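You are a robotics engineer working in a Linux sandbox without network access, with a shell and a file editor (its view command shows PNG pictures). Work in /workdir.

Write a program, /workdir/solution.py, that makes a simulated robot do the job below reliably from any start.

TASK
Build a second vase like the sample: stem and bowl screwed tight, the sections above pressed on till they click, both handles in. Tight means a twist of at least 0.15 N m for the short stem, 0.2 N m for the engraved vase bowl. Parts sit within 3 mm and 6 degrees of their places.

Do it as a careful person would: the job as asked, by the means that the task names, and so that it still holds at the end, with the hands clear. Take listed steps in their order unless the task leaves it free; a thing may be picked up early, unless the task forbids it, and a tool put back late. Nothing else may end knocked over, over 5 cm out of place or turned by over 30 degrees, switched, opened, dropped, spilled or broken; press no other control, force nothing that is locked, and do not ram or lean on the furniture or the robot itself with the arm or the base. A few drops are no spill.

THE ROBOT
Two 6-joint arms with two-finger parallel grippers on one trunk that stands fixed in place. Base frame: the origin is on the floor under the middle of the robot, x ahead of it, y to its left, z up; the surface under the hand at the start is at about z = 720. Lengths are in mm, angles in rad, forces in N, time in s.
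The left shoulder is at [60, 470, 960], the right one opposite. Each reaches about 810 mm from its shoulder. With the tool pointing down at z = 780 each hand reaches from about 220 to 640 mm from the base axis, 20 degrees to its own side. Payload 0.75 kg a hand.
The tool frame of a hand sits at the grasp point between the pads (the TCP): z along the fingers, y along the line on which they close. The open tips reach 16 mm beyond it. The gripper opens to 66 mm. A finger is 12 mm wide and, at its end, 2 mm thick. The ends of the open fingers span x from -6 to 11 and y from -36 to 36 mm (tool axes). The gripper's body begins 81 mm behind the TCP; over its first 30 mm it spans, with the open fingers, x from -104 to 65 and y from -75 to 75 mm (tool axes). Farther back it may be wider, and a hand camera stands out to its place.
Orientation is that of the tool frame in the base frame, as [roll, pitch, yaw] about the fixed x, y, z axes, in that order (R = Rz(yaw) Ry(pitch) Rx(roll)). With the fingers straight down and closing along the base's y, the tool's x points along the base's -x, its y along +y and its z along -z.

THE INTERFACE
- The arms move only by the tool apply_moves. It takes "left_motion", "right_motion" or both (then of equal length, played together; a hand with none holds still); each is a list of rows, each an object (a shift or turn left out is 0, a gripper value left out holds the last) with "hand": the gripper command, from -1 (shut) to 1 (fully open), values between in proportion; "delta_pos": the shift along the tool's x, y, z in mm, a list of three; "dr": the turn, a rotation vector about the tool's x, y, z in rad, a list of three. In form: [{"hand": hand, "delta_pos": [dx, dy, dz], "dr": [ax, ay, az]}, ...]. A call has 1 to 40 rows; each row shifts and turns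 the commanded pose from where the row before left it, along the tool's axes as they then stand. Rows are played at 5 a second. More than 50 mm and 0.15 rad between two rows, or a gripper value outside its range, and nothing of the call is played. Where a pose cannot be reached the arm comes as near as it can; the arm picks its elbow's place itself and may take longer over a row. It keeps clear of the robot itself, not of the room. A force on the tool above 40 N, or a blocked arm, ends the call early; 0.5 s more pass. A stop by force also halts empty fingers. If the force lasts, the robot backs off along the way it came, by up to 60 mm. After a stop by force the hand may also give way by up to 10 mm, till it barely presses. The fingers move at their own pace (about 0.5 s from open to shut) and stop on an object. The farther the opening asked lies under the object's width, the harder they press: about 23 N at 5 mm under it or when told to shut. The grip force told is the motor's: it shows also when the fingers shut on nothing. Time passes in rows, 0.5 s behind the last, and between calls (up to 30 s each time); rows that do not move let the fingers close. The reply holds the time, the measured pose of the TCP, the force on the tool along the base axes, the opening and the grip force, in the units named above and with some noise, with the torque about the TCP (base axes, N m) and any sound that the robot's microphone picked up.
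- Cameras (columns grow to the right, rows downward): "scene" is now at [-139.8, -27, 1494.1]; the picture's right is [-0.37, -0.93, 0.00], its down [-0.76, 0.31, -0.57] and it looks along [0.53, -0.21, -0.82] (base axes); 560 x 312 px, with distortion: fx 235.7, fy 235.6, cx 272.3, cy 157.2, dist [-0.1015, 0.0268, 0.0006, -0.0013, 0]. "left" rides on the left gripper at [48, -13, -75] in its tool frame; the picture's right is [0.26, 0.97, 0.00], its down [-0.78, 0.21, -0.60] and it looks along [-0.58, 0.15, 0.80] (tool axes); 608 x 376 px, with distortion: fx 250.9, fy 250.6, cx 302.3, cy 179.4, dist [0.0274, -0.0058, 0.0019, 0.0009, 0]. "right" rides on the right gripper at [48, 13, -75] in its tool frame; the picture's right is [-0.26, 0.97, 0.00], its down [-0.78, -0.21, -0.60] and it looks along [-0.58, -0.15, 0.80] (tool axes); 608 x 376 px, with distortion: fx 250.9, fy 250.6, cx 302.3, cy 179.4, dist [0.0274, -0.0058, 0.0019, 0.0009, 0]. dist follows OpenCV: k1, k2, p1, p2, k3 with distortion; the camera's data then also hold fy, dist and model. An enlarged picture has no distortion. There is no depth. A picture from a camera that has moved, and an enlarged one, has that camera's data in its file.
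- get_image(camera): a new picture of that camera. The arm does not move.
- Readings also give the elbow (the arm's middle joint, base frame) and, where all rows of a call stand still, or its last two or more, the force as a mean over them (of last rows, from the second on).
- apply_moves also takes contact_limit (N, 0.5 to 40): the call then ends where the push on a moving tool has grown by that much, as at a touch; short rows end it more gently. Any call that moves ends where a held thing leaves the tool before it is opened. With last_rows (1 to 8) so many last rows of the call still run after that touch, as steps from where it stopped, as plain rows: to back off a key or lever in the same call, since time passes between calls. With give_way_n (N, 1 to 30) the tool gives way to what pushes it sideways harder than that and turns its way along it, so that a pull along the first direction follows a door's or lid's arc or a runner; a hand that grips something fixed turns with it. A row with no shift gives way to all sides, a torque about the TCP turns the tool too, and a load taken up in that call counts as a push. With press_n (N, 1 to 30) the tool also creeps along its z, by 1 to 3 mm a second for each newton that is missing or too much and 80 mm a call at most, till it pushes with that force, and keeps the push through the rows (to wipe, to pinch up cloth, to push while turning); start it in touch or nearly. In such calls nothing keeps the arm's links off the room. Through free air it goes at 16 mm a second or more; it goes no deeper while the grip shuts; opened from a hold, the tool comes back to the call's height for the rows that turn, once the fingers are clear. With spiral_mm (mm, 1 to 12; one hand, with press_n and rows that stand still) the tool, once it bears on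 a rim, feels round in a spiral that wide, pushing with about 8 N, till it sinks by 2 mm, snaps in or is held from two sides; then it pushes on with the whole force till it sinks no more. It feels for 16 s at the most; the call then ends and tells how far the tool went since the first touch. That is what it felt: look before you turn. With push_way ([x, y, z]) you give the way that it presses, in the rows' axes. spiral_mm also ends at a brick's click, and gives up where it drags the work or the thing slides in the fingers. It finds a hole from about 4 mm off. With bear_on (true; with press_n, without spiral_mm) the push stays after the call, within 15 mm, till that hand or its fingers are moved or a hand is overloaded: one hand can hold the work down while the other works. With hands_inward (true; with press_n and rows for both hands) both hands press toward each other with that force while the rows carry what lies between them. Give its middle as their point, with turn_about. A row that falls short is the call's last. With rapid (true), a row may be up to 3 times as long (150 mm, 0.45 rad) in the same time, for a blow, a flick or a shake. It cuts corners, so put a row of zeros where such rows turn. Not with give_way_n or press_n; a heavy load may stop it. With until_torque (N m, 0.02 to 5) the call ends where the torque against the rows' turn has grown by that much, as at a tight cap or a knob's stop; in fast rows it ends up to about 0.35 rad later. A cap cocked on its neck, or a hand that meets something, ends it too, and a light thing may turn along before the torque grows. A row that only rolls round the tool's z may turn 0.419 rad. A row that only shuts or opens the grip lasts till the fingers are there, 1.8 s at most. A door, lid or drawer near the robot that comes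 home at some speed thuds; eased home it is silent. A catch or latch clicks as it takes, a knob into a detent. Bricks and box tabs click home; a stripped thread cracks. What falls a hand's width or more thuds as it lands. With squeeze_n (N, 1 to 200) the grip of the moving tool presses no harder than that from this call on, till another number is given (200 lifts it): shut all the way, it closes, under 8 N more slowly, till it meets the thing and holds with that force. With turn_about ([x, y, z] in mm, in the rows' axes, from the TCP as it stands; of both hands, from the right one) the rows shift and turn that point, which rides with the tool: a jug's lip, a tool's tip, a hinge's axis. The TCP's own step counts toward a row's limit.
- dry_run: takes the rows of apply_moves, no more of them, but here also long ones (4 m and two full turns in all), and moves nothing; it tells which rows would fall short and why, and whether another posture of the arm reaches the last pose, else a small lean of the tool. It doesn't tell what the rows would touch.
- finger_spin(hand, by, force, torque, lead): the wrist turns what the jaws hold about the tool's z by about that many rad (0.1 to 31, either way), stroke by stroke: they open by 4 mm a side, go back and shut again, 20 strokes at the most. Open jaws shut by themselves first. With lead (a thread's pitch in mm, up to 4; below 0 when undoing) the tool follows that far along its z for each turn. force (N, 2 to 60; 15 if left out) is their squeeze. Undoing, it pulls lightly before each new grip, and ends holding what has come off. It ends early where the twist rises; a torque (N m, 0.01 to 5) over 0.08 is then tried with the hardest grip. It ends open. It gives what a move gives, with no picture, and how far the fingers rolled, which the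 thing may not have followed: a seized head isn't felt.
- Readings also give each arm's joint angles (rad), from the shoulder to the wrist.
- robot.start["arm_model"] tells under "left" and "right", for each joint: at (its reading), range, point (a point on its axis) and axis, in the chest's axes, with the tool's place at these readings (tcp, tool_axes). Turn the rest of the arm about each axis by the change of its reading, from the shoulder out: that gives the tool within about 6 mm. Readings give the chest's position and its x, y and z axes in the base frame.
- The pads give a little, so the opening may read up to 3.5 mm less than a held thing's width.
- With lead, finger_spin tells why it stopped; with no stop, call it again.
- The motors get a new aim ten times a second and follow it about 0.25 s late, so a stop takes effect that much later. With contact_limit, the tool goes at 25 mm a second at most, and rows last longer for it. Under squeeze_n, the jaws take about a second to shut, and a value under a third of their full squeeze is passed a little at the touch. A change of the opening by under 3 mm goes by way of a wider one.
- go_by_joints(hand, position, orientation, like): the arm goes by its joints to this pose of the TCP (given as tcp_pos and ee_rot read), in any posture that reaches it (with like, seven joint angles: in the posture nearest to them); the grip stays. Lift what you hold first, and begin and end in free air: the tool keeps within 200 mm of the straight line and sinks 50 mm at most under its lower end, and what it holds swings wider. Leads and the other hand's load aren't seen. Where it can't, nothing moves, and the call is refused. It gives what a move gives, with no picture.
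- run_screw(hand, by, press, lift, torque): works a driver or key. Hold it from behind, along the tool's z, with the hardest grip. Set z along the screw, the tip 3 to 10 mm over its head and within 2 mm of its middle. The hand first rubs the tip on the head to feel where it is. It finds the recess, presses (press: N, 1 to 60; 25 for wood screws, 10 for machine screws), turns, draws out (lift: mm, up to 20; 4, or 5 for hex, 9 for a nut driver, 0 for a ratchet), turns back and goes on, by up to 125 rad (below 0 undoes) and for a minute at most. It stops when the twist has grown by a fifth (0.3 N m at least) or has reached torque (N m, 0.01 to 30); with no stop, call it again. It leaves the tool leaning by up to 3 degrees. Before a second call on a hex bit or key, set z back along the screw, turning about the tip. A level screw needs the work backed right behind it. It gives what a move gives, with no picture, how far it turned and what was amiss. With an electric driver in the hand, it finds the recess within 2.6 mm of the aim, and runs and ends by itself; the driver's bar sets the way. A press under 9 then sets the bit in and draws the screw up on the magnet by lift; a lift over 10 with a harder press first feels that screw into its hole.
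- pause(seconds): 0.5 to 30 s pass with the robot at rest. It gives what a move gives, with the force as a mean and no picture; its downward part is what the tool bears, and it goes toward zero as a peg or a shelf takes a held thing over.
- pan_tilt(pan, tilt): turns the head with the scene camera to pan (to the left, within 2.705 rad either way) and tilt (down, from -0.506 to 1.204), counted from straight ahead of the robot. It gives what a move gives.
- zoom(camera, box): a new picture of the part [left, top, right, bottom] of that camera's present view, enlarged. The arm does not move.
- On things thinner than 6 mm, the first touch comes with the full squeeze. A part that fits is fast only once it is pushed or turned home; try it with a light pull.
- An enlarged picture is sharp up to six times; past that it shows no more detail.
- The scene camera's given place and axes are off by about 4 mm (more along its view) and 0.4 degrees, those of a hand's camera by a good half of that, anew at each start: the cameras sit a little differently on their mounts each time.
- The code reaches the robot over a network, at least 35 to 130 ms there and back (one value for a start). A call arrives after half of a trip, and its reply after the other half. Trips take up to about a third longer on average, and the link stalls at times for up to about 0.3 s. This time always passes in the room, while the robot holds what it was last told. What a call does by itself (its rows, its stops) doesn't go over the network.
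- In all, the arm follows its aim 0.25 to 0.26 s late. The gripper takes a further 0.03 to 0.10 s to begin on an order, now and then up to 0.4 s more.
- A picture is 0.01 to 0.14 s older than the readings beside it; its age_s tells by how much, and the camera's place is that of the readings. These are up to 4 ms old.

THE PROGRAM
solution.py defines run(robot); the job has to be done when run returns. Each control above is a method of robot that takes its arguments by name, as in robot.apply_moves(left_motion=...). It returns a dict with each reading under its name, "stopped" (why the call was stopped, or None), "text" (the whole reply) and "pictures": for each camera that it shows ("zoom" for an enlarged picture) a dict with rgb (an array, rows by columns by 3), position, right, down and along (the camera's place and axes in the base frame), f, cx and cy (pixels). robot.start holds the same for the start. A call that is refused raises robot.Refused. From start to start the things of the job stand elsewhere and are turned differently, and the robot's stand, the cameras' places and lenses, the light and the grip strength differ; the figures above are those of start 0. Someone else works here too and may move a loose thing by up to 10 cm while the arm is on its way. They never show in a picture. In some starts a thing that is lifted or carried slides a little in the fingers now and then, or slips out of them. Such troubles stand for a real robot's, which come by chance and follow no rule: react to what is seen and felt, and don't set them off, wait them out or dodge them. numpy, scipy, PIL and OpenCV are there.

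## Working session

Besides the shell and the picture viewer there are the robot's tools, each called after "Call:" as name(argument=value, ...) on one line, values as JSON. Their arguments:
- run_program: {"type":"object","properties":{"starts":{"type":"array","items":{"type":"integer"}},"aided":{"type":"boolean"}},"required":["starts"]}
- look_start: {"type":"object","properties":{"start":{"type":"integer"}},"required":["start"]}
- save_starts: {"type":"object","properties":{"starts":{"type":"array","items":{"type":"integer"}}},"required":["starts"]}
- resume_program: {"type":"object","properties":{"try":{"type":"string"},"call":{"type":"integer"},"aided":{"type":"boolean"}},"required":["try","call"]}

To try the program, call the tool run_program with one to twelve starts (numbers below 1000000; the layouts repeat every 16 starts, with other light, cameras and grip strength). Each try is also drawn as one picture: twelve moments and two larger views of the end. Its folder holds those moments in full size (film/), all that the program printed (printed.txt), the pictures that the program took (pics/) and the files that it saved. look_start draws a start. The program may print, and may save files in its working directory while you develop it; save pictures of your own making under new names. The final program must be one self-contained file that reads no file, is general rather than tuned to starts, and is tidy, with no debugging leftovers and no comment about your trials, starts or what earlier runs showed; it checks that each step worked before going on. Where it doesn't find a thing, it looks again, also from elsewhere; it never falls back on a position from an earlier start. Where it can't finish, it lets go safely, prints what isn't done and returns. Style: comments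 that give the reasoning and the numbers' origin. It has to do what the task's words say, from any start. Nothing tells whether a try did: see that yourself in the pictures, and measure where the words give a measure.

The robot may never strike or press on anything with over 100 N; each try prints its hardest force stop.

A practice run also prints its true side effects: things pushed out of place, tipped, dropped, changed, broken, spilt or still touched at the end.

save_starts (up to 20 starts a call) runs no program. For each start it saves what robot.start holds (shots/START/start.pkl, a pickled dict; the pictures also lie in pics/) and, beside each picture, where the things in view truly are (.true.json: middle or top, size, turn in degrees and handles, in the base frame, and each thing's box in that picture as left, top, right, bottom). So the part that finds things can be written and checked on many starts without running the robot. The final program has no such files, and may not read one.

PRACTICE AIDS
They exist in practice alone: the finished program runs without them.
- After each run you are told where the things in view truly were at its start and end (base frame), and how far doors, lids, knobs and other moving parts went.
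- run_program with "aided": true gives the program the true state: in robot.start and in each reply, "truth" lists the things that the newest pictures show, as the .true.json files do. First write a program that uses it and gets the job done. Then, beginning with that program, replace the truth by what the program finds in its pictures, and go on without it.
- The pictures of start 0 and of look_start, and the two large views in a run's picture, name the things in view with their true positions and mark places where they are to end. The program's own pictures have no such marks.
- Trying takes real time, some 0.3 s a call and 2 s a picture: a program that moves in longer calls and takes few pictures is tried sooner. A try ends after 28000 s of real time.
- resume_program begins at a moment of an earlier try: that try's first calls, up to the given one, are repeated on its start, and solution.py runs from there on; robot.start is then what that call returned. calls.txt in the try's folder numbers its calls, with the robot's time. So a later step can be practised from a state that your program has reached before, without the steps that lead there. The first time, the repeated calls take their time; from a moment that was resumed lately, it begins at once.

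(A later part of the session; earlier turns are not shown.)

View /workdir/pics/m.png

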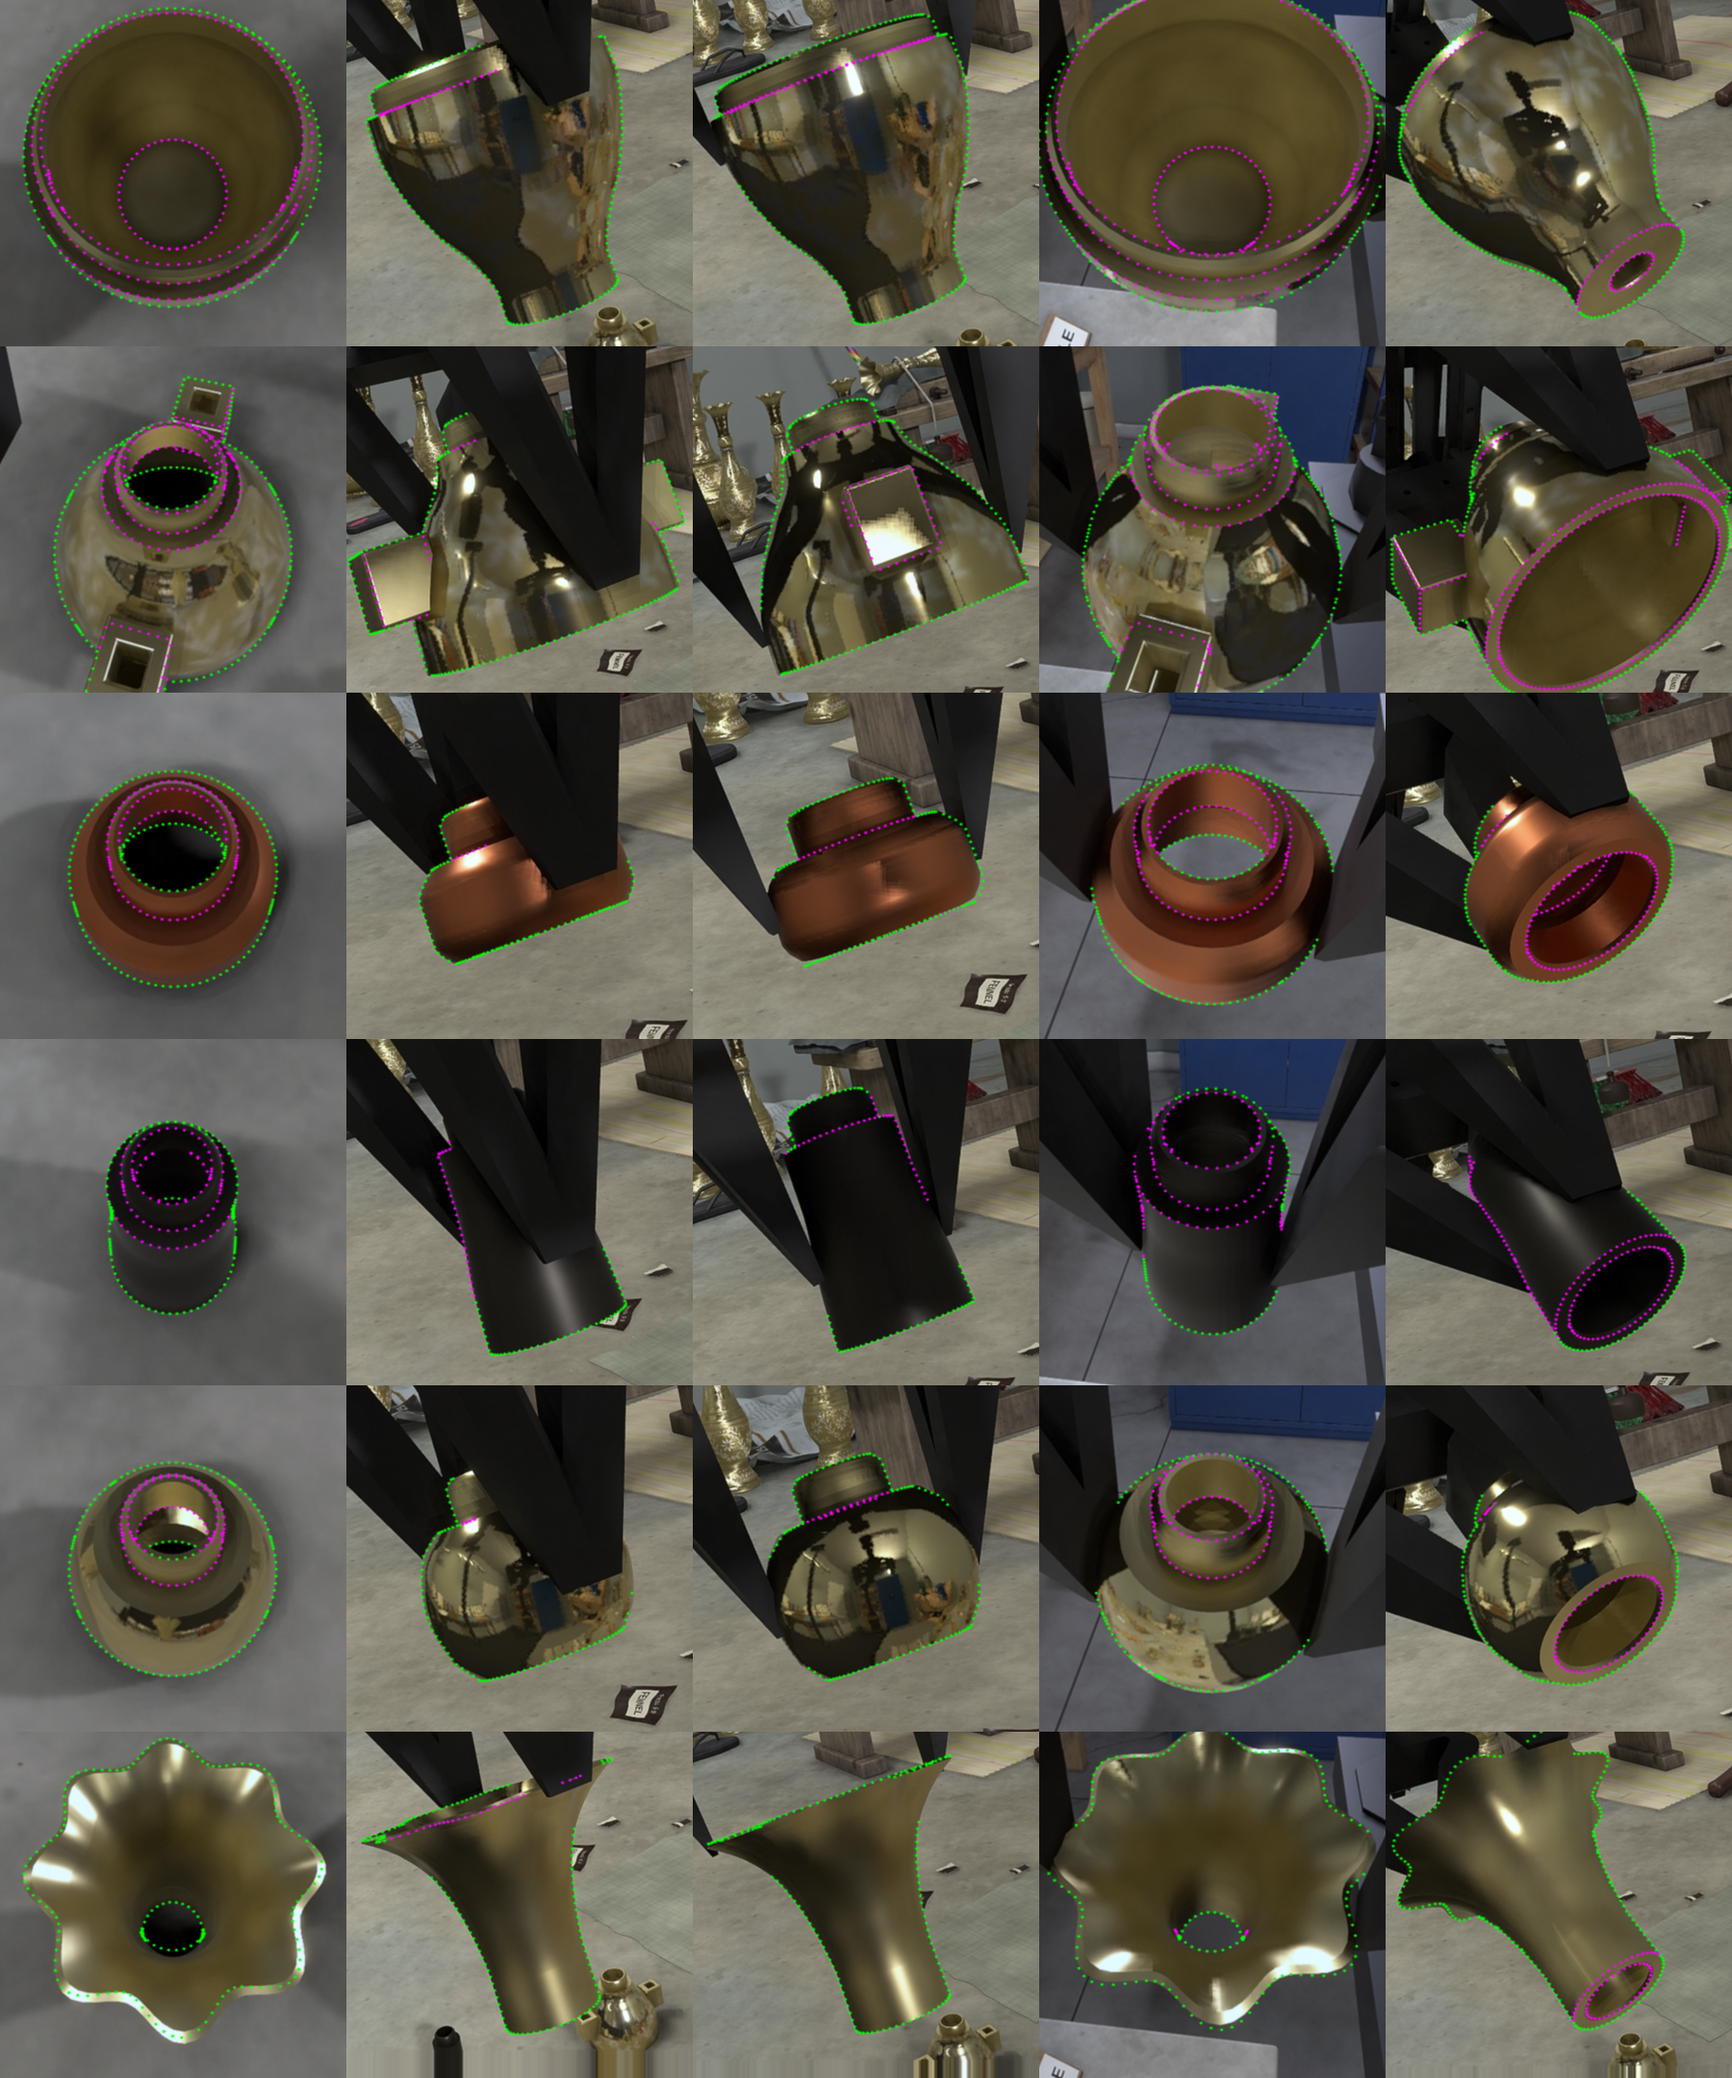

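```bash
cd /workdir; ls; ls src dev runs; wc -l src/* dev/*.py; cat dev/build.sh; cat src/a_geom.py src/b_shapes.py
```

```text
__pycache__
dev
pics
runs
shots
solution.py
src
start0
dev:
_all.py
an1.py
an2.py
arm0.py
base.py
build.sh
cell0.py
cell1.py
fitprof.py
kin.py
lib.py
mont.py
profiles.py
rect.py
show.py
showlog.py
t1.py
t2.py
t3.py
t4.py
t5.py
t6.py
t7.py
t8.py
t9.py
x1.py
x2.py
x3.py

runs:
002_start1
003_start0
004_start0
005_start0
006_start7
007_start1
008_start8
009_start6
010_start6
011_start6
012_start6
013_start12

src:
a_geom.py
b_shapes.py
c_parts.py
d_vision.py
e_arm.py
    75 src/a_geom.py
   146 src/b_shapes.py
    15 src/c_parts.py
   241 src/d_vision.py
   346 src/e_arm.py
   823 dev/_all.py
    15 dev/an1.py
    21 dev/an2.py
    81 dev/arm0.py
    81 dev/base.py
    21 dev/cell0.py
   111 dev/cell1.py
    79 dev/fitprof.py
    30 dev/kin.py
    35 dev/lib.py
    19 dev/mont.py
    13 dev/profiles.py
    32 dev/rect.py
    14 dev/show.py
     6 dev/showlog.py
    11 dev/t1.py
    29 dev/t2.py
    14 dev/t3.py
    35 dev/t4.py
    16 dev/t5.py
    12 dev/t6.py
     7 dev/t7.py
    27 dev/t8.py
    27 dev/t9.py
    22 dev/x1.py
    36 dev/x2.py
    32 dev/x3.py
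  2472 total
#!/bin/bash
# build.sh [extra files]: concatenates the sources and the given files into solution.py
cd /workdir; cat src/[a-z]_*.py "$@" > solution.py; python3 -m py_compile solution.py && wc -l solution.py
import math

import cv2
import numpy as np
from scipy.spatial import ConvexHull
from scipy.spatial.transform import Rotation

TABLE = 720.0
UP = np.array([0.0, 0.0, 1.0])
DOWN = np.diag([-1.0, 1.0, -1.0])       # tool axes with the fingers straight down


# ---------------------------------------------------------------- geometry

def vec(*values):
    return np.array(values, float)


def norm(v):
    return float(np.linalg.norm(v))


def unit(v):
    return v / np.maximum(np.linalg.norm(v, axis=-1, keepdims=True), 1e-9)


def rot(v):
    return cv2.Rodrigues(np.array(v, float))[0]


def rotvec(R):
    return Rotation.from_matrix(R).as_rotvec()


def wrap(angle, period=2 * math.pi):
    return (angle + period / 2) % period - period / 2


def frame(p=(0, 0, 0), R=np.eye(3)):
    T = np.eye(4)
    T[:3, :3], T[:3, 3] = R, p
    return T


def inverse(T):
    return frame(-T[:3, :3].T @ T[:3, 3], T[:3, :3].T)


def apply(T, P):
    return np.asarray(P, float) @ T[:3, :3].T + T[:3, 3]


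def shifted(T, by):
    return frame(by) @ T


def twist(x, centre):
    """The motion that shifts `centre` by x[:3] and turns about it by x[3:]."""
    R = rot(x[3:])
    return frame(centre + x[:3] - R @ centre, R)


def difference(A, B):
    """Shift and turn (base axes) that take pose B to pose A."""
    return np.r_[A[:3, 3] - B[:3, 3], rotvec(A[:3, :3] @ B[:3, :3].T)]


def swing(a, b):
    """The shortest turn from direction a to direction b, as a rotation vector."""
    axis = np.cross(unit(a), unit(b))
    return unit(axis) * math.atan2(norm(axis), unit(a) @ unit(b))


def heading(v):
    return math.atan2(v[1], v[0])


# ---------------------------------------------------------------- shapes
# A solid gives its contour as seen from a point (points, tangents, outward
# normals, and whether each lies on the outline or on an inner crease) and
# tells which points lie inside it.

def merged(pieces):
    return tuple(np.concatenate(column) for column in zip(*pieces))


class Lathe:
    """A turned solid. The profile (radius, height) runs out along the bottom, up and in again."""
    CELL = 0.2

    def __init__(self, profile, faint=None):
        self.profile = np.array(profile, float)
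        self.faint = faint      # above this height the profile is only a rough bound
        self.run = np.roll(self.profile, -1, axis=0) - self.profile
        self.normal = unit(self.run[:, ::-1] * [1, -1])
        self.sharp = np.sum(self.normal * np.roll(self.normal, 1, axis=0), axis=1) < 0.6
        low, high = self.profile[:, 1].min(), self.profile[:, 1].max()
        radius = self.profile[:, 0].max()
        self.centre, self.bound = vec(0, 0, (low + high) / 2), math.hypot(radius, (high - low) / 2)
        self.low = low
        self.mask = np.zeros((int((high - low) / self.CELL) + 1, int(radius / self.CELL) + 1), np.uint8)
        cv2.fillPoly(self.mask, [np.int32(((self.profile - [0, low]) / self.CELL - 0.5) * 16)], 1, shift=4)

    def inside(self, P):
        row = np.floor((P[..., 2] - self.low) / self.CELL).astype(int)
        col = (np.hypot(P[..., 0], P[..., 1]) / self.CELL).astype(int)
        ok = (row >= 0) & (row < self.mask.shape[0]) & (col < self.mask.shape[1])
        return ok & (self.mask[np.where(ok, row, 0), np.where(ok, col, 0)] > 0)

    def contour(self, eye, spacing):
        (r, z), (nr, nz) = self.profile.T, self.normal.T
        far, towards = max(math.hypot(eye[0], eye[1]), 1e-6), heading(eye)
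        offset = nz * (eye[2] - z) - nr * r
        # Each profile corner is a circle: it shows where just one of its two
        # faces is turned to the eye, or where both are and it is a sharp crease.
        counts = np.maximum((2 * math.pi * r / spacing).astype(int), 1)
        i = np.repeat(np.arange(len(r)), counts)
        phi = 2 * math.pi * ((np.arange(len(i)) - np.repeat(np.cumsum(counts) - counts, counts) + 0.5) / counts[i])
        front, front_before = (nr[j] * far * np.cos(phi) + offset[j] > 0 for j in (i, i - 1))
        keep = ((front != front_before) | (front & self.sharp[i])) & (r[i] > 1)
        i, phi, outline = i[keep], phi[keep] + towards, (front != front_before)[keep]
        out = np.c_[np.cos(phi), np.sin(phi), np.zeros(len(phi))]
        mean = unit(self.normal[i] + self.normal[i - 1])
        circles = (out * r[i, None] + UP * z[i, None], np.cross(UP, out), out * mean[:, :1] + UP * mean[:, 1:], outline)
        # Each profile segment is a cone with two straight outline edges.
        length = np.linalg.norm(self.run, axis=1)
        s = np.arange(spacing / 2, length.sum(), spacing)
        i = np.searchsorted(np.cumsum(length), s)
        at = self.profile[i] + self.run[i] * (1 - (np.cumsum(length)[i] - s) / length[i])[:, None]
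        keep = (np.abs(offset[i]) < np.abs(nr[i]) * far) & (at[:, 0] > 1)
        i, at = np.tile(i[keep], 2), np.tile(at[keep], (2, 1))
        phi = towards + np.arccos(-offset[i] / (nr[i] * far)) * np.repeat([1, -1], len(i) // 2)
        out = np.c_[np.cos(phi), np.sin(phi), np.zeros(len(phi))]
        lines = (out * at[:, :1] + UP * at[:, 1:], unit(out * self.run[i, :1] + UP * self.run[i, 1:]),
                 out * nr[i, None] + UP * nz[i, None], np.ones(len(i), bool))
        points = merged([circles, lines])
        return points if self.faint is None else tuple(a[points[0][:, 2] < self.faint] for a in points)


class Hull:
    """The convex solid round some corners."""

    def __init__(self, corners, drawn=True):
        self.corners = np.array(corners, float)
        hull = ConvexHull(self.corners)
        self.planes = np.unique(hull.equations.round(5), axis=0)
        self.edges = [(*self.corners[np.delete(hull.simplices[a], k)], hull.equations[a, :3], hull.equations[b, :3])
                      for a in range(len(hull.simplices)) for k, b in enumerate(hull.neighbors[a])
                      if drawn and a < b and hull.equations[a, :3] @ hull.equations[b, :3] < 0.99]
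        self.centre = (self.corners.min(0) + self.corners.max(0)) / 2
        self.bound = np.linalg.norm(self.corners - self.centre, axis=1).max()

    def inside(self, P):
        return (P @ self.planes[:, :3].T + self.planes[:, 3] < 0).all(-1)

    def contour(self, eye, spacing):
        pieces = [(np.zeros((0, 3)),) * 3 + (np.zeros(0, bool),)]
        for a, b, n, m in self.edges:
            facing = int(n @ (eye - a) > 0) + int(m @ (eye - a) > 0)
            if facing:
                count = max(int(norm(b - a) / spacing), 1)
                ones = np.ones((count, 1))
                pieces.append((a + (b - a) * ((np.arange(count) + 0.5) / count)[:, None], ones * unit(b - a),
                               ones * unit(n + m), np.full(count, facing == 1)))
        return merged(pieces)


def box(x, y, z, drawn=True):
    return Hull([(a, b, c) for a in x for b in y for c in z], drawn)


class Tube:
    """A round bar bent along a path in the x-z plane."""

    def __init__(self, path, radius):
        path = np.array(path, float)
        self.path, self.radius = np.insert(path, 1, 0, axis=1), radius
        self.along = unit(np.gradient(self.path, axis=0))
        self.step = norm(path[1] - path[0])
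        self.centre = (self.path.min(0) + self.path.max(0)) / 2
        self.bound = np.linalg.norm(self.path - self.centre, axis=1).max() + radius

    def inside(self, P):
        result = np.abs(P[..., 1]) < self.radius
        result[result] = np.linalg.norm(P[result][:, None] - self.path[2:-2], axis=-1).min(1, initial=99) < self.radius
        return result

    def contour(self, eye, spacing):
        every = max(int(round(spacing / self.step)), 1)
        path, along = self.path[1:-1:every], self.along[1:-1:every]
        side = np.cross(along, unit(eye - path))
        keep = np.linalg.norm(side, axis=1) > 0.4
        path, along, side = path[keep], along[keep], unit(side[keep])
        return merged([(path + sign * self.radius * side, along, sign * side, np.ones(len(path), bool))
                       for sign in (1, -1)])


class Wire:
    """A sharp outer rim round the z axis, through points that lie close together."""

    def __init__(self, points):
        self.points = np.array(points, float)
        self.along = unit(np.roll(self.points, -1, axis=0) - np.roll(self.points, 1, axis=0))
        self.step = norm(self.points[1] - self.points[0])
        self.centre, self.bound = self.points.mean(0), 0.0

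    def contour(self, eye, spacing):
        every = max(int(round(spacing / self.step)), 1)
        along = self.along[::every]
        return self.points[::every], along, unit(np.cross(along, UP)), np.ones(len(along), bool)


class Shape:
    """Solids of one colour. Its frame has z up from the middle of its bottom face."""

    def __init__(self, colour, solids, radius=0.0, height=0.0, seat=0.0):
        self.colour, self.solids = colour, solids
        self.radius, self.height = radius, height
        self.seat = seat        # height of the face on which the next section comes to rest
        count = int(height / max(radius, 1)) + 1        # balls (centre, radius) that cover it
        self.balls = np.array([(0, 0, height * (k + 0.5) / count, math.hypot(radius, height / count / 2)) for k in range(count)])
```

```bash
cd /workdir; cat src/c_parts.py src/d_vision.py
```

```text
SHAPES = {
    'foot': Shape('brass', [Lathe([(0, 0), (33, 0), (33, 3), (26.5, 8), (20, 13), (16.5, 16), (14, 18.5), (13, 22), (3.5, 22), (3.5, 42), (2.8, 43), (0, 43)])], 33, 43, 22),
    'bead': Shape('black', [Lathe([(4.2, 0), (15.2, 0), (17.7, 1.6), (18.5, 5), (17.7, 8.4), (15.2, 10), (4.2, 10)])], 18.5, 10, 10),
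    'stem': Shape('brass', [Lathe([(4.5, 0), (12, 0), (12, 3), (9.5, 6), (10.2, 7.5), (13.4, 11), (14.1, 15), (13.4, 19), (10.2, 22.5), (9.5, 24.5), (12, 27.5), (12, 30), (4.5, 30), (4.5, 39), (3.7, 40), (0, 40), (0, 12), (4, 12)])], 14.1, 40, 30),
    'bowl': Shape('brass', [Lathe([(5.5, 0), (12.5, 0), (12.6, 6), (13.6, 10), (17, 16), (21, 21.5), (25, 29), (27.6, 37), (29, 44), (29, 50), (26.4, 50), (26.4, 55.2), (25.6, 56), (24.8, 56), (24.8, 49), (26, 45), (22.5, 29), (14, 16), (10, 12), (0, 12), (0, 10), (5, 10)])], 29, 56, 50),
    'band': Shape('copper', [Lathe([(26.7, 0), (29.3, 0), (30, 1.3), (29.6, 3.5), (29.6, 12.5), (30, 14.7), (29.4, 16), (25.6, 16), (25.6, 21.2), (24.8, 22), (24.0, 22), (24, 14), (26.7, 12)])], 30, 22, 16),
    'shoulder': Shape('brass', [Lathe([(26, 0), (29, 0), (29.1, 8), (28.2, 14), (25.5, 22), (21, 30), (15.5, 37), (13.2, 41), (12.7, 44), (10.3, 44), (10.3, 49.2), (9.5, 50), (8.7, 50), (8.7, 42), (13, 36), (23, 22), (26, 8)])], 29.1, 50, 44),
    'collar': Shape('copper', [Lathe([(10.6, 0), (13.5, 0), (15.3, 1.7), (16, 4), (15.8, 7.5), (16, 11), (15, 13.3), (13, 15), (9.4, 15), (9.4, 20.2), (8.6, 21), (7.8, 21), (7.8, 13), (10.6, 11)])], 16, 21, 15),
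    'neck': Shape('black', [Lathe([(9.7, 0), (13, 0), (12.4, 12), (11.6, 18), (10.9, 26), (10.8, 36.7), (8, 36.7), (8, 41.9), (7.2, 42.7), (6.4, 42.7), (6.4, 34), (8.5, 32), (9.7, 7)])], 13, 42.7, 36.7),
    'knop': Shape('brass', [Lathe([(8.3, 0), (11.3, 0), (14, 3.2), (15.4, 8), (15.6, 12), (15.2, 16), (13.5, 20), (10.5, 23), (7, 23), (7, 28.2), (6.2, 29), (5.4, 29), (5.4, 21), (11, 16), (8.3, 7)])], 15.6, 29, 23),
    'mouth': Shape('brass', [Lathe([(7.3, 0), (10.3, 0), (10.4, 10), (11.6, 19), (13.6, 27), (16, 33), (19.5, 38.5), (23, 44), (22, 44), (14.5, 33), (10, 19), (7.3, 7)])], 23, 44, 45),
}
ORDER = list(SHAPES)


# ---------------------------------------------------------------- pictures

class View:
    """A picture and its camera. The pose has x to the right, y down and z along the view."""

    def __init__(self, picture, pose=None, table=(128, 128, 128)):
        axes = np.transpose([picture['right'], picture['down'], picture['along']])
        self.told = frame(picture['position'], Rotation.from_matrix(axes).as_matrix())
        self.pose = self.told if pose is None else pose
        self.focal = vec(picture['f'], picture.get('fy', picture['f']))
        self.middle = vec(picture['cx'], picture['cy'])
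        self.dist = picture.get('dist')
        self.grey = float(np.mean(table))       # the grey table, as this camera shows it, sets the white balance
        self.rgb = np.float32(picture['rgb']) * np.float32(self.grey / np.array(table))
        self.size = vec(*self.rgb.shape[1::-1])

    @property
    def eye(self):
        return self.pose[:3, 3]

    def depth(self, P):
        return (np.asarray(P) - self.eye) @ self.pose[:3, 2]

    def project(self, P):
        local = (np.asarray(P) - self.eye) @ self.pose[:3, :3]
        xy = local[..., :2] / np.maximum(local[..., 2:], 1.0)
        if self.dist is not None:
            k1, k2, p1, p2, k3 = self.dist
            x, y = xy[..., 0], xy[..., 1]
            r2 = np.minimum(x * x + y * y, 2.5)
            gain = 1 + r2 * (k1 + r2 * (k2 + r2 * k3))
            xy = np.stack([x * gain + 2 * p1 * x * y + p2 * (r2 + 2 * x * x),
                           y * gain + p1 * (r2 + 2 * y * y) + 2 * p2 * x * y], -1)
        return xy * self.focal + self.middle

    def shows(self, P, border=0.0):
        uv = self.project(P)
        return (self.depth(P) > 15) & (uv > border).all(-1) & (uv < self.size - 1 - border).all(-1)

    def scale(self, P):
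        """Pixels per millimetre at P."""
        return self.focal[0] / max(float(self.depth(P)), 20.0)

    def sample(self, image, uv):
        uv = np.float32(uv)
        return cv2.remap(image, uv[..., 0], uv[..., 1], cv2.INTER_LINEAR, borderMode=cv2.BORDER_REPLICATE)


def likeness(rgb, colour, grey):
    """How much white-balanced colours look like a material, from 0 to 1. `grey` is the table's brightness."""
    r, g, b = rgb[..., 0], rgb[..., 1], rgb[..., 2]
    light = (r + g + b) / 3
    yellow, red = (g - b) / (light + 12), (r - g) / (light + 12)
    if colour == 'brass':
        return np.clip((yellow - 0.06) / 0.14, 0, 1) * np.clip((0.42 - red) / 0.2, 0, 1)
    if colour == 'copper':
        return np.clip((red - 0.15) / 0.2, 0, 1)
    if colour == 'wood':
        return np.clip((red - 0.06) / 0.1, 0, 1) * np.clip((0.6 - red) / 0.15, 0, 1)
    return np.clip((0.62 - light / grey) / 0.3, 0, 1) * np.clip((0.25 - np.maximum(yellow, red)) / 0.12, 0, 1)


class Body:
    """A shape at a pose. Bodies with the same mover are fitted as one rigid piece."""

    def __init__(self, shape, pose, mover=None, drawn=True):
        self.shape, self.pose, self.mover, self.drawn = shape, pose, mover, drawn


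class Mover:
    """Six unknowns of a fit: a shift of `centre` and a turn about it, with their spreads beforehand."""

    def __init__(self, centre, shift, turn, axes=np.eye(3)):
        self.centre = np.array(centre, float)
        spread = np.r_[np.broadcast_to(shift, 3), np.broadcast_to(turn, 3)]
        both = np.kron(np.eye(2), axes)
        self.weight = both @ np.diag(np.maximum(spread, 1e-5) ** -2.0) @ both.T
        self.x = np.zeros(6)
        self.cov = np.linalg.inv(self.weight)

    @property
    def motion(self):
        return twist(self.x, self.centre)


def moved(pose, mover):
    return pose if mover is None else mover.motion @ pose


def hidden(P, eye, bodies):
    """Which of the points P some body hides from the eye."""
    result = np.zeros(len(P), bool)
    for body in bodies:
        back = inverse(moved(body.pose, body.mover))
        start, end = apply(back, P), apply(back, eye)
        ray, length = unit(end - start), np.linalg.norm(end - start, axis=1)
        for solid in body.shape.solids:
            along = np.sum((solid.centre - start) * ray, axis=1)
            half = solid.bound ** 2 - np.sum((solid.centre - start) ** 2, axis=1) + along ** 2
            near, far = np.maximum(along - np.sqrt(np.abs(half)), 0.3), np.minimum(along + np.sqrt(np.abs(half)), length)
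            i = np.flatnonzero((half > 0) & (far > near) & ~result)
            if len(i):
                t = near[i, None] + (far - near)[i, None] * np.linspace(0, 1, 40) ** 1.3
                result[i] = solid.inside(start[i, None] + ray[i, None] * t[..., None]).any(1)
    return result


class Outline:
    """The visible contour points of a body in a view, with their normals in the picture."""

    def __init__(self, view, body, bodies, pixels=6.0):
        pose = moved(body.pose, body.mover)
        self.scale = view.scale(pose[:3, 3])
        self.spacing = max(pixels / self.scale, 1.0)
        eye = apply(inverse(pose), view.eye)
        P, along, out, rim = merged([s.contour(eye, self.spacing) for s in body.shape.solids])
        P, along, out = apply(pose, P), along @ pose[:3, :3].T, out @ pose[:3, :3].T
        keep = view.shows(P, 3) & (np.linalg.norm(np.cross(along, unit(view.eye - P)), axis=1) > 0.2)
        keep[keep] = ~hidden(P[keep] + 0.45 * out[keep], view.eye, bodies)
        self.P, along, out, self.rim = P[keep], along[keep], out[keep], rim[keep]
        self.uv = view.project(self.P)
        self.tangent = unit(view.project(self.P + 0.1 * along) - self.uv)
        normal = self.tangent[:, ::-1] * [1, -1]
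        flip = np.sum(normal * (view.project(self.P + 0.1 * out) - self.uv), axis=1) < 0
        self.normal = np.where(flip[:, None], -normal, normal)
        # Where the outline runs across the body itself, its colour tells nothing.
        free = np.flatnonzero(self.rim)
        beyond = self.P[free] + out[free] + 150 * unit(self.P[free] + out[free] - view.eye)
        self.rim[free] = ~hidden(beyond, view.eye, [b for b in bodies if b.shape.colour == body.shape.colour])
        self.body = body

    def edges(self, view, reach, grey):
        """For each point the offsets (pixels along the normal) and weights of the best edges within reach."""
        step = max(reach / 14, 0.5)
        wide = max(step, 0.8)
        image = cv2.GaussianBlur(view.rgb, (0, 0), 0.7 * wide)
        lag = int(round(wide / step))
        offsets = np.arange(-17 - lag, 18 + lag) * step
        line = self.uv[:, None] + self.normal[:, None] * offsets[:, None]
        rgb = np.mean([view.sample(image, line + self.tangent[:, None] * t) for t in (-2, 0, 2)], axis=0)
        change = rgb[:, 2 * lag:] - rgb[:, :-2 * lag]
        light = change.mean(-1)
        strength = np.sqrt(light ** 2 + 2 * np.sum((change - light[..., None]) ** 2, -1))
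        offsets, rgb = offsets[lag:-lag], rgb[:, lag:-lag]
        a, b, c = strength[:, 2:-4], strength[:, 3:-3], strength[:, 4:-2]
        place = offsets[3:-3] + step * np.clip(0.5 * (a - c) / np.minimum(a - 2 * b + c, -1e-6), -0.5, 0.5)
        contrast = (b / (rgb[:, 3:-3].mean(-1) + 25)) ** 2
        weight = np.where((b >= a) & (b > c), contrast / (contrast + 0.08 ** 2), 0)
        like = likeness(rgb, self.body.shape.colour, grey)
        inner, outer = like[:, :-6], like[:, 6:]
        weight *= np.where(self.rim[:, None], 0.15 + 0.25 * inner + 0.6 * np.clip(inner - outer, 0, 1), 0.4)
        best = np.argsort(-weight, axis=1)[:, :5]
        return np.take_along_axis(place, best, 1), np.take_along_axis(weight, best, 1)

    def slopes(self, view, mover):
        """How far each point moves along its normal, in pixels, per unknown of the mover."""
        gradient = np.stack([np.sum((view.project(self.P + d) - self.uv) * self.normal, 1) for d in 0.1 * np.eye(3)], 1) / 0.1
        return np.c_[gradient, np.cross(self.P - mover.centre - mover.x[:3], gradient)]


def fit(views, bodies, reaches=(3.0, 1.5, 0.8)):
    """Moves the movers of bodies and cameras till the bodies' contours lie on the pictures' edges.

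    views: (view, mover or None). reaches: how far (mm) edges are sought in each round.
    Returns, for each drawn body, its number of contour points and the share of them that found an edge.
    """
    movers = list(dict.fromkeys(m for m in [b.mover for b in bodies] + [m for _, m in views] if m is not None))
    slot = {m: slice(6 * i, 6 * i + 6) for i, m in enumerate(movers)}
    prior = np.zeros((6 * len(movers),) * 2)
    for m in movers:
        prior[slot[m], slot[m]] = m.weight
    poses = [view.pose for view, _ in views]
    for reach in reaches:
        terms = []
        for (view, camera), pose in zip(views, poses):
            view.pose = moved(pose, camera)
            for k, body in enumerate(bodies):
                outline = Outline(view, body, bodies) if body.drawn else None
                if outline is None or len(outline.P) == 0:
                    continue
                pixels = max(reach * outline.scale, 2.5)
                J = np.zeros((len(outline.P), len(prior)))
                for mover, sign in ((body.mover, 1), (camera, -1)):
                    if mover is not None:
                        J[:, slot[mover]] += sign * outline.slopes(view, mover)
                ones = np.ones(len(J))
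                # The shapes are good to about 0.12 mm; points closer than 3 mm err together.
                terms.append((J, *outline.edges(view, pixels, view.grey), ones * pixels,
                              ones * math.hypot(0.35, 0.12 * outline.scale), ones * min(outline.spacing / 3, 1), ones * k))
        if not terms:
            return [(0, 0.0)] * len(bodies)
        J, place, weight, pixels, noise, share, owner = merged(terms)
        before = np.concatenate([m.x for m in movers])
        step = np.zeros(len(prior))
        for narrowing in (0.6, 0.45, 0.35, 0.25, 0.2, 0.15, 0.15):
            sigma = np.maximum(pixels * narrowing, 1.3 * noise)
            pull = weight * np.exp(-0.5 * ((place - (J @ step)[:, None]) / sigma[:, None]) ** 2)
            total = pull.sum(1)
            trust = share * total / (total + 0.1) / np.maximum(0.5 * sigma, noise) ** 2
            aim = (pull * place).sum(1) / np.maximum(total, 1e-9)
            normal = J.T @ (J * trust[:, None]) + prior
            step = np.linalg.solve(normal, J.T @ (trust * aim) - prior @ before)
        cov = np.linalg.inv(normal)
        for m in movers:
            m.x = np.r_[m.x[:3] + step[slot[m]][:3], rotvec(rot(step[slot[m]][3:]) @ rot(m.x[3:]))]
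            m.cov = cov[slot[m], slot[m]]
    for (view, camera), pose in zip(views, poses):
        view.pose = moved(pose, camera)
    found = (weight * (np.abs(place - (J @ step)[:, None]) < 2 * noise[:, None] + 0.3)).max(1) > 0.12
    return [(int((owner == k).sum()), float(found[owner == k].mean()) if (owner == k).any() else 0.0)
            for k in range(len(bodies))]


def correlate(image, offsets, weights):
    """For each pixel, the weighted sum of the image at the given offsets from it."""
    offsets = np.rint(offsets).astype(int)
    low, high = np.minimum(offsets.min(0), 0), np.maximum(offsets.max(0), 0)
    kernel = np.zeros((high - low + 1)[::-1], np.float32)
    np.add.at(kernel, tuple((offsets - low).T[::-1]), weights)
    return cv2.filter2D(image, -1, kernel, anchor=tuple(map(int, -low)), borderType=cv2.BORDER_CONSTANT)


def best_shift(view, bodies, scene, reach):
    """The shift in the picture, up to `reach` pixels, that best puts the bodies' colours inside their outlines."""
    shrink = min(1.0, 24 / reach)
    small = cv2.resize(view.rgb, None, fx=shrink, fy=shrink, interpolation=cv2.INTER_AREA)
    steps = np.arange(-int(reach * shrink), int(reach * shrink) + 1)
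    shifts = np.stack(np.meshgrid(steps, steps), -1).reshape(-1, 2)
    score, count = np.zeros(len(shifts)), 0
    for body in bodies:
        outline = Outline(view, body, scene, 3 / shrink)
        uv, normal = (outline.uv[outline.rim] + 0.5) * shrink - 0.5, outline.normal[outline.rim]
        if len(uv):
            like = cv2.GaussianBlur(likeness(small, body.shape.colour, view.grey), (0, 0), 0.8)
            inner, outer = (view.sample(like, shifts[:, None] + uv + side * normal) for side in (-1.6, 1.6))
            score += np.sum(np.maximum(inner - outer, -0.2) + 0.15 * inner, axis=1)
            count += len(uv)
    score = score / max(count, 1) - 0.05 * np.sum(shifts ** 2, axis=1) / (reach * shrink) ** 2
    return shifts[score.argmax()] / shrink, score.max()
```

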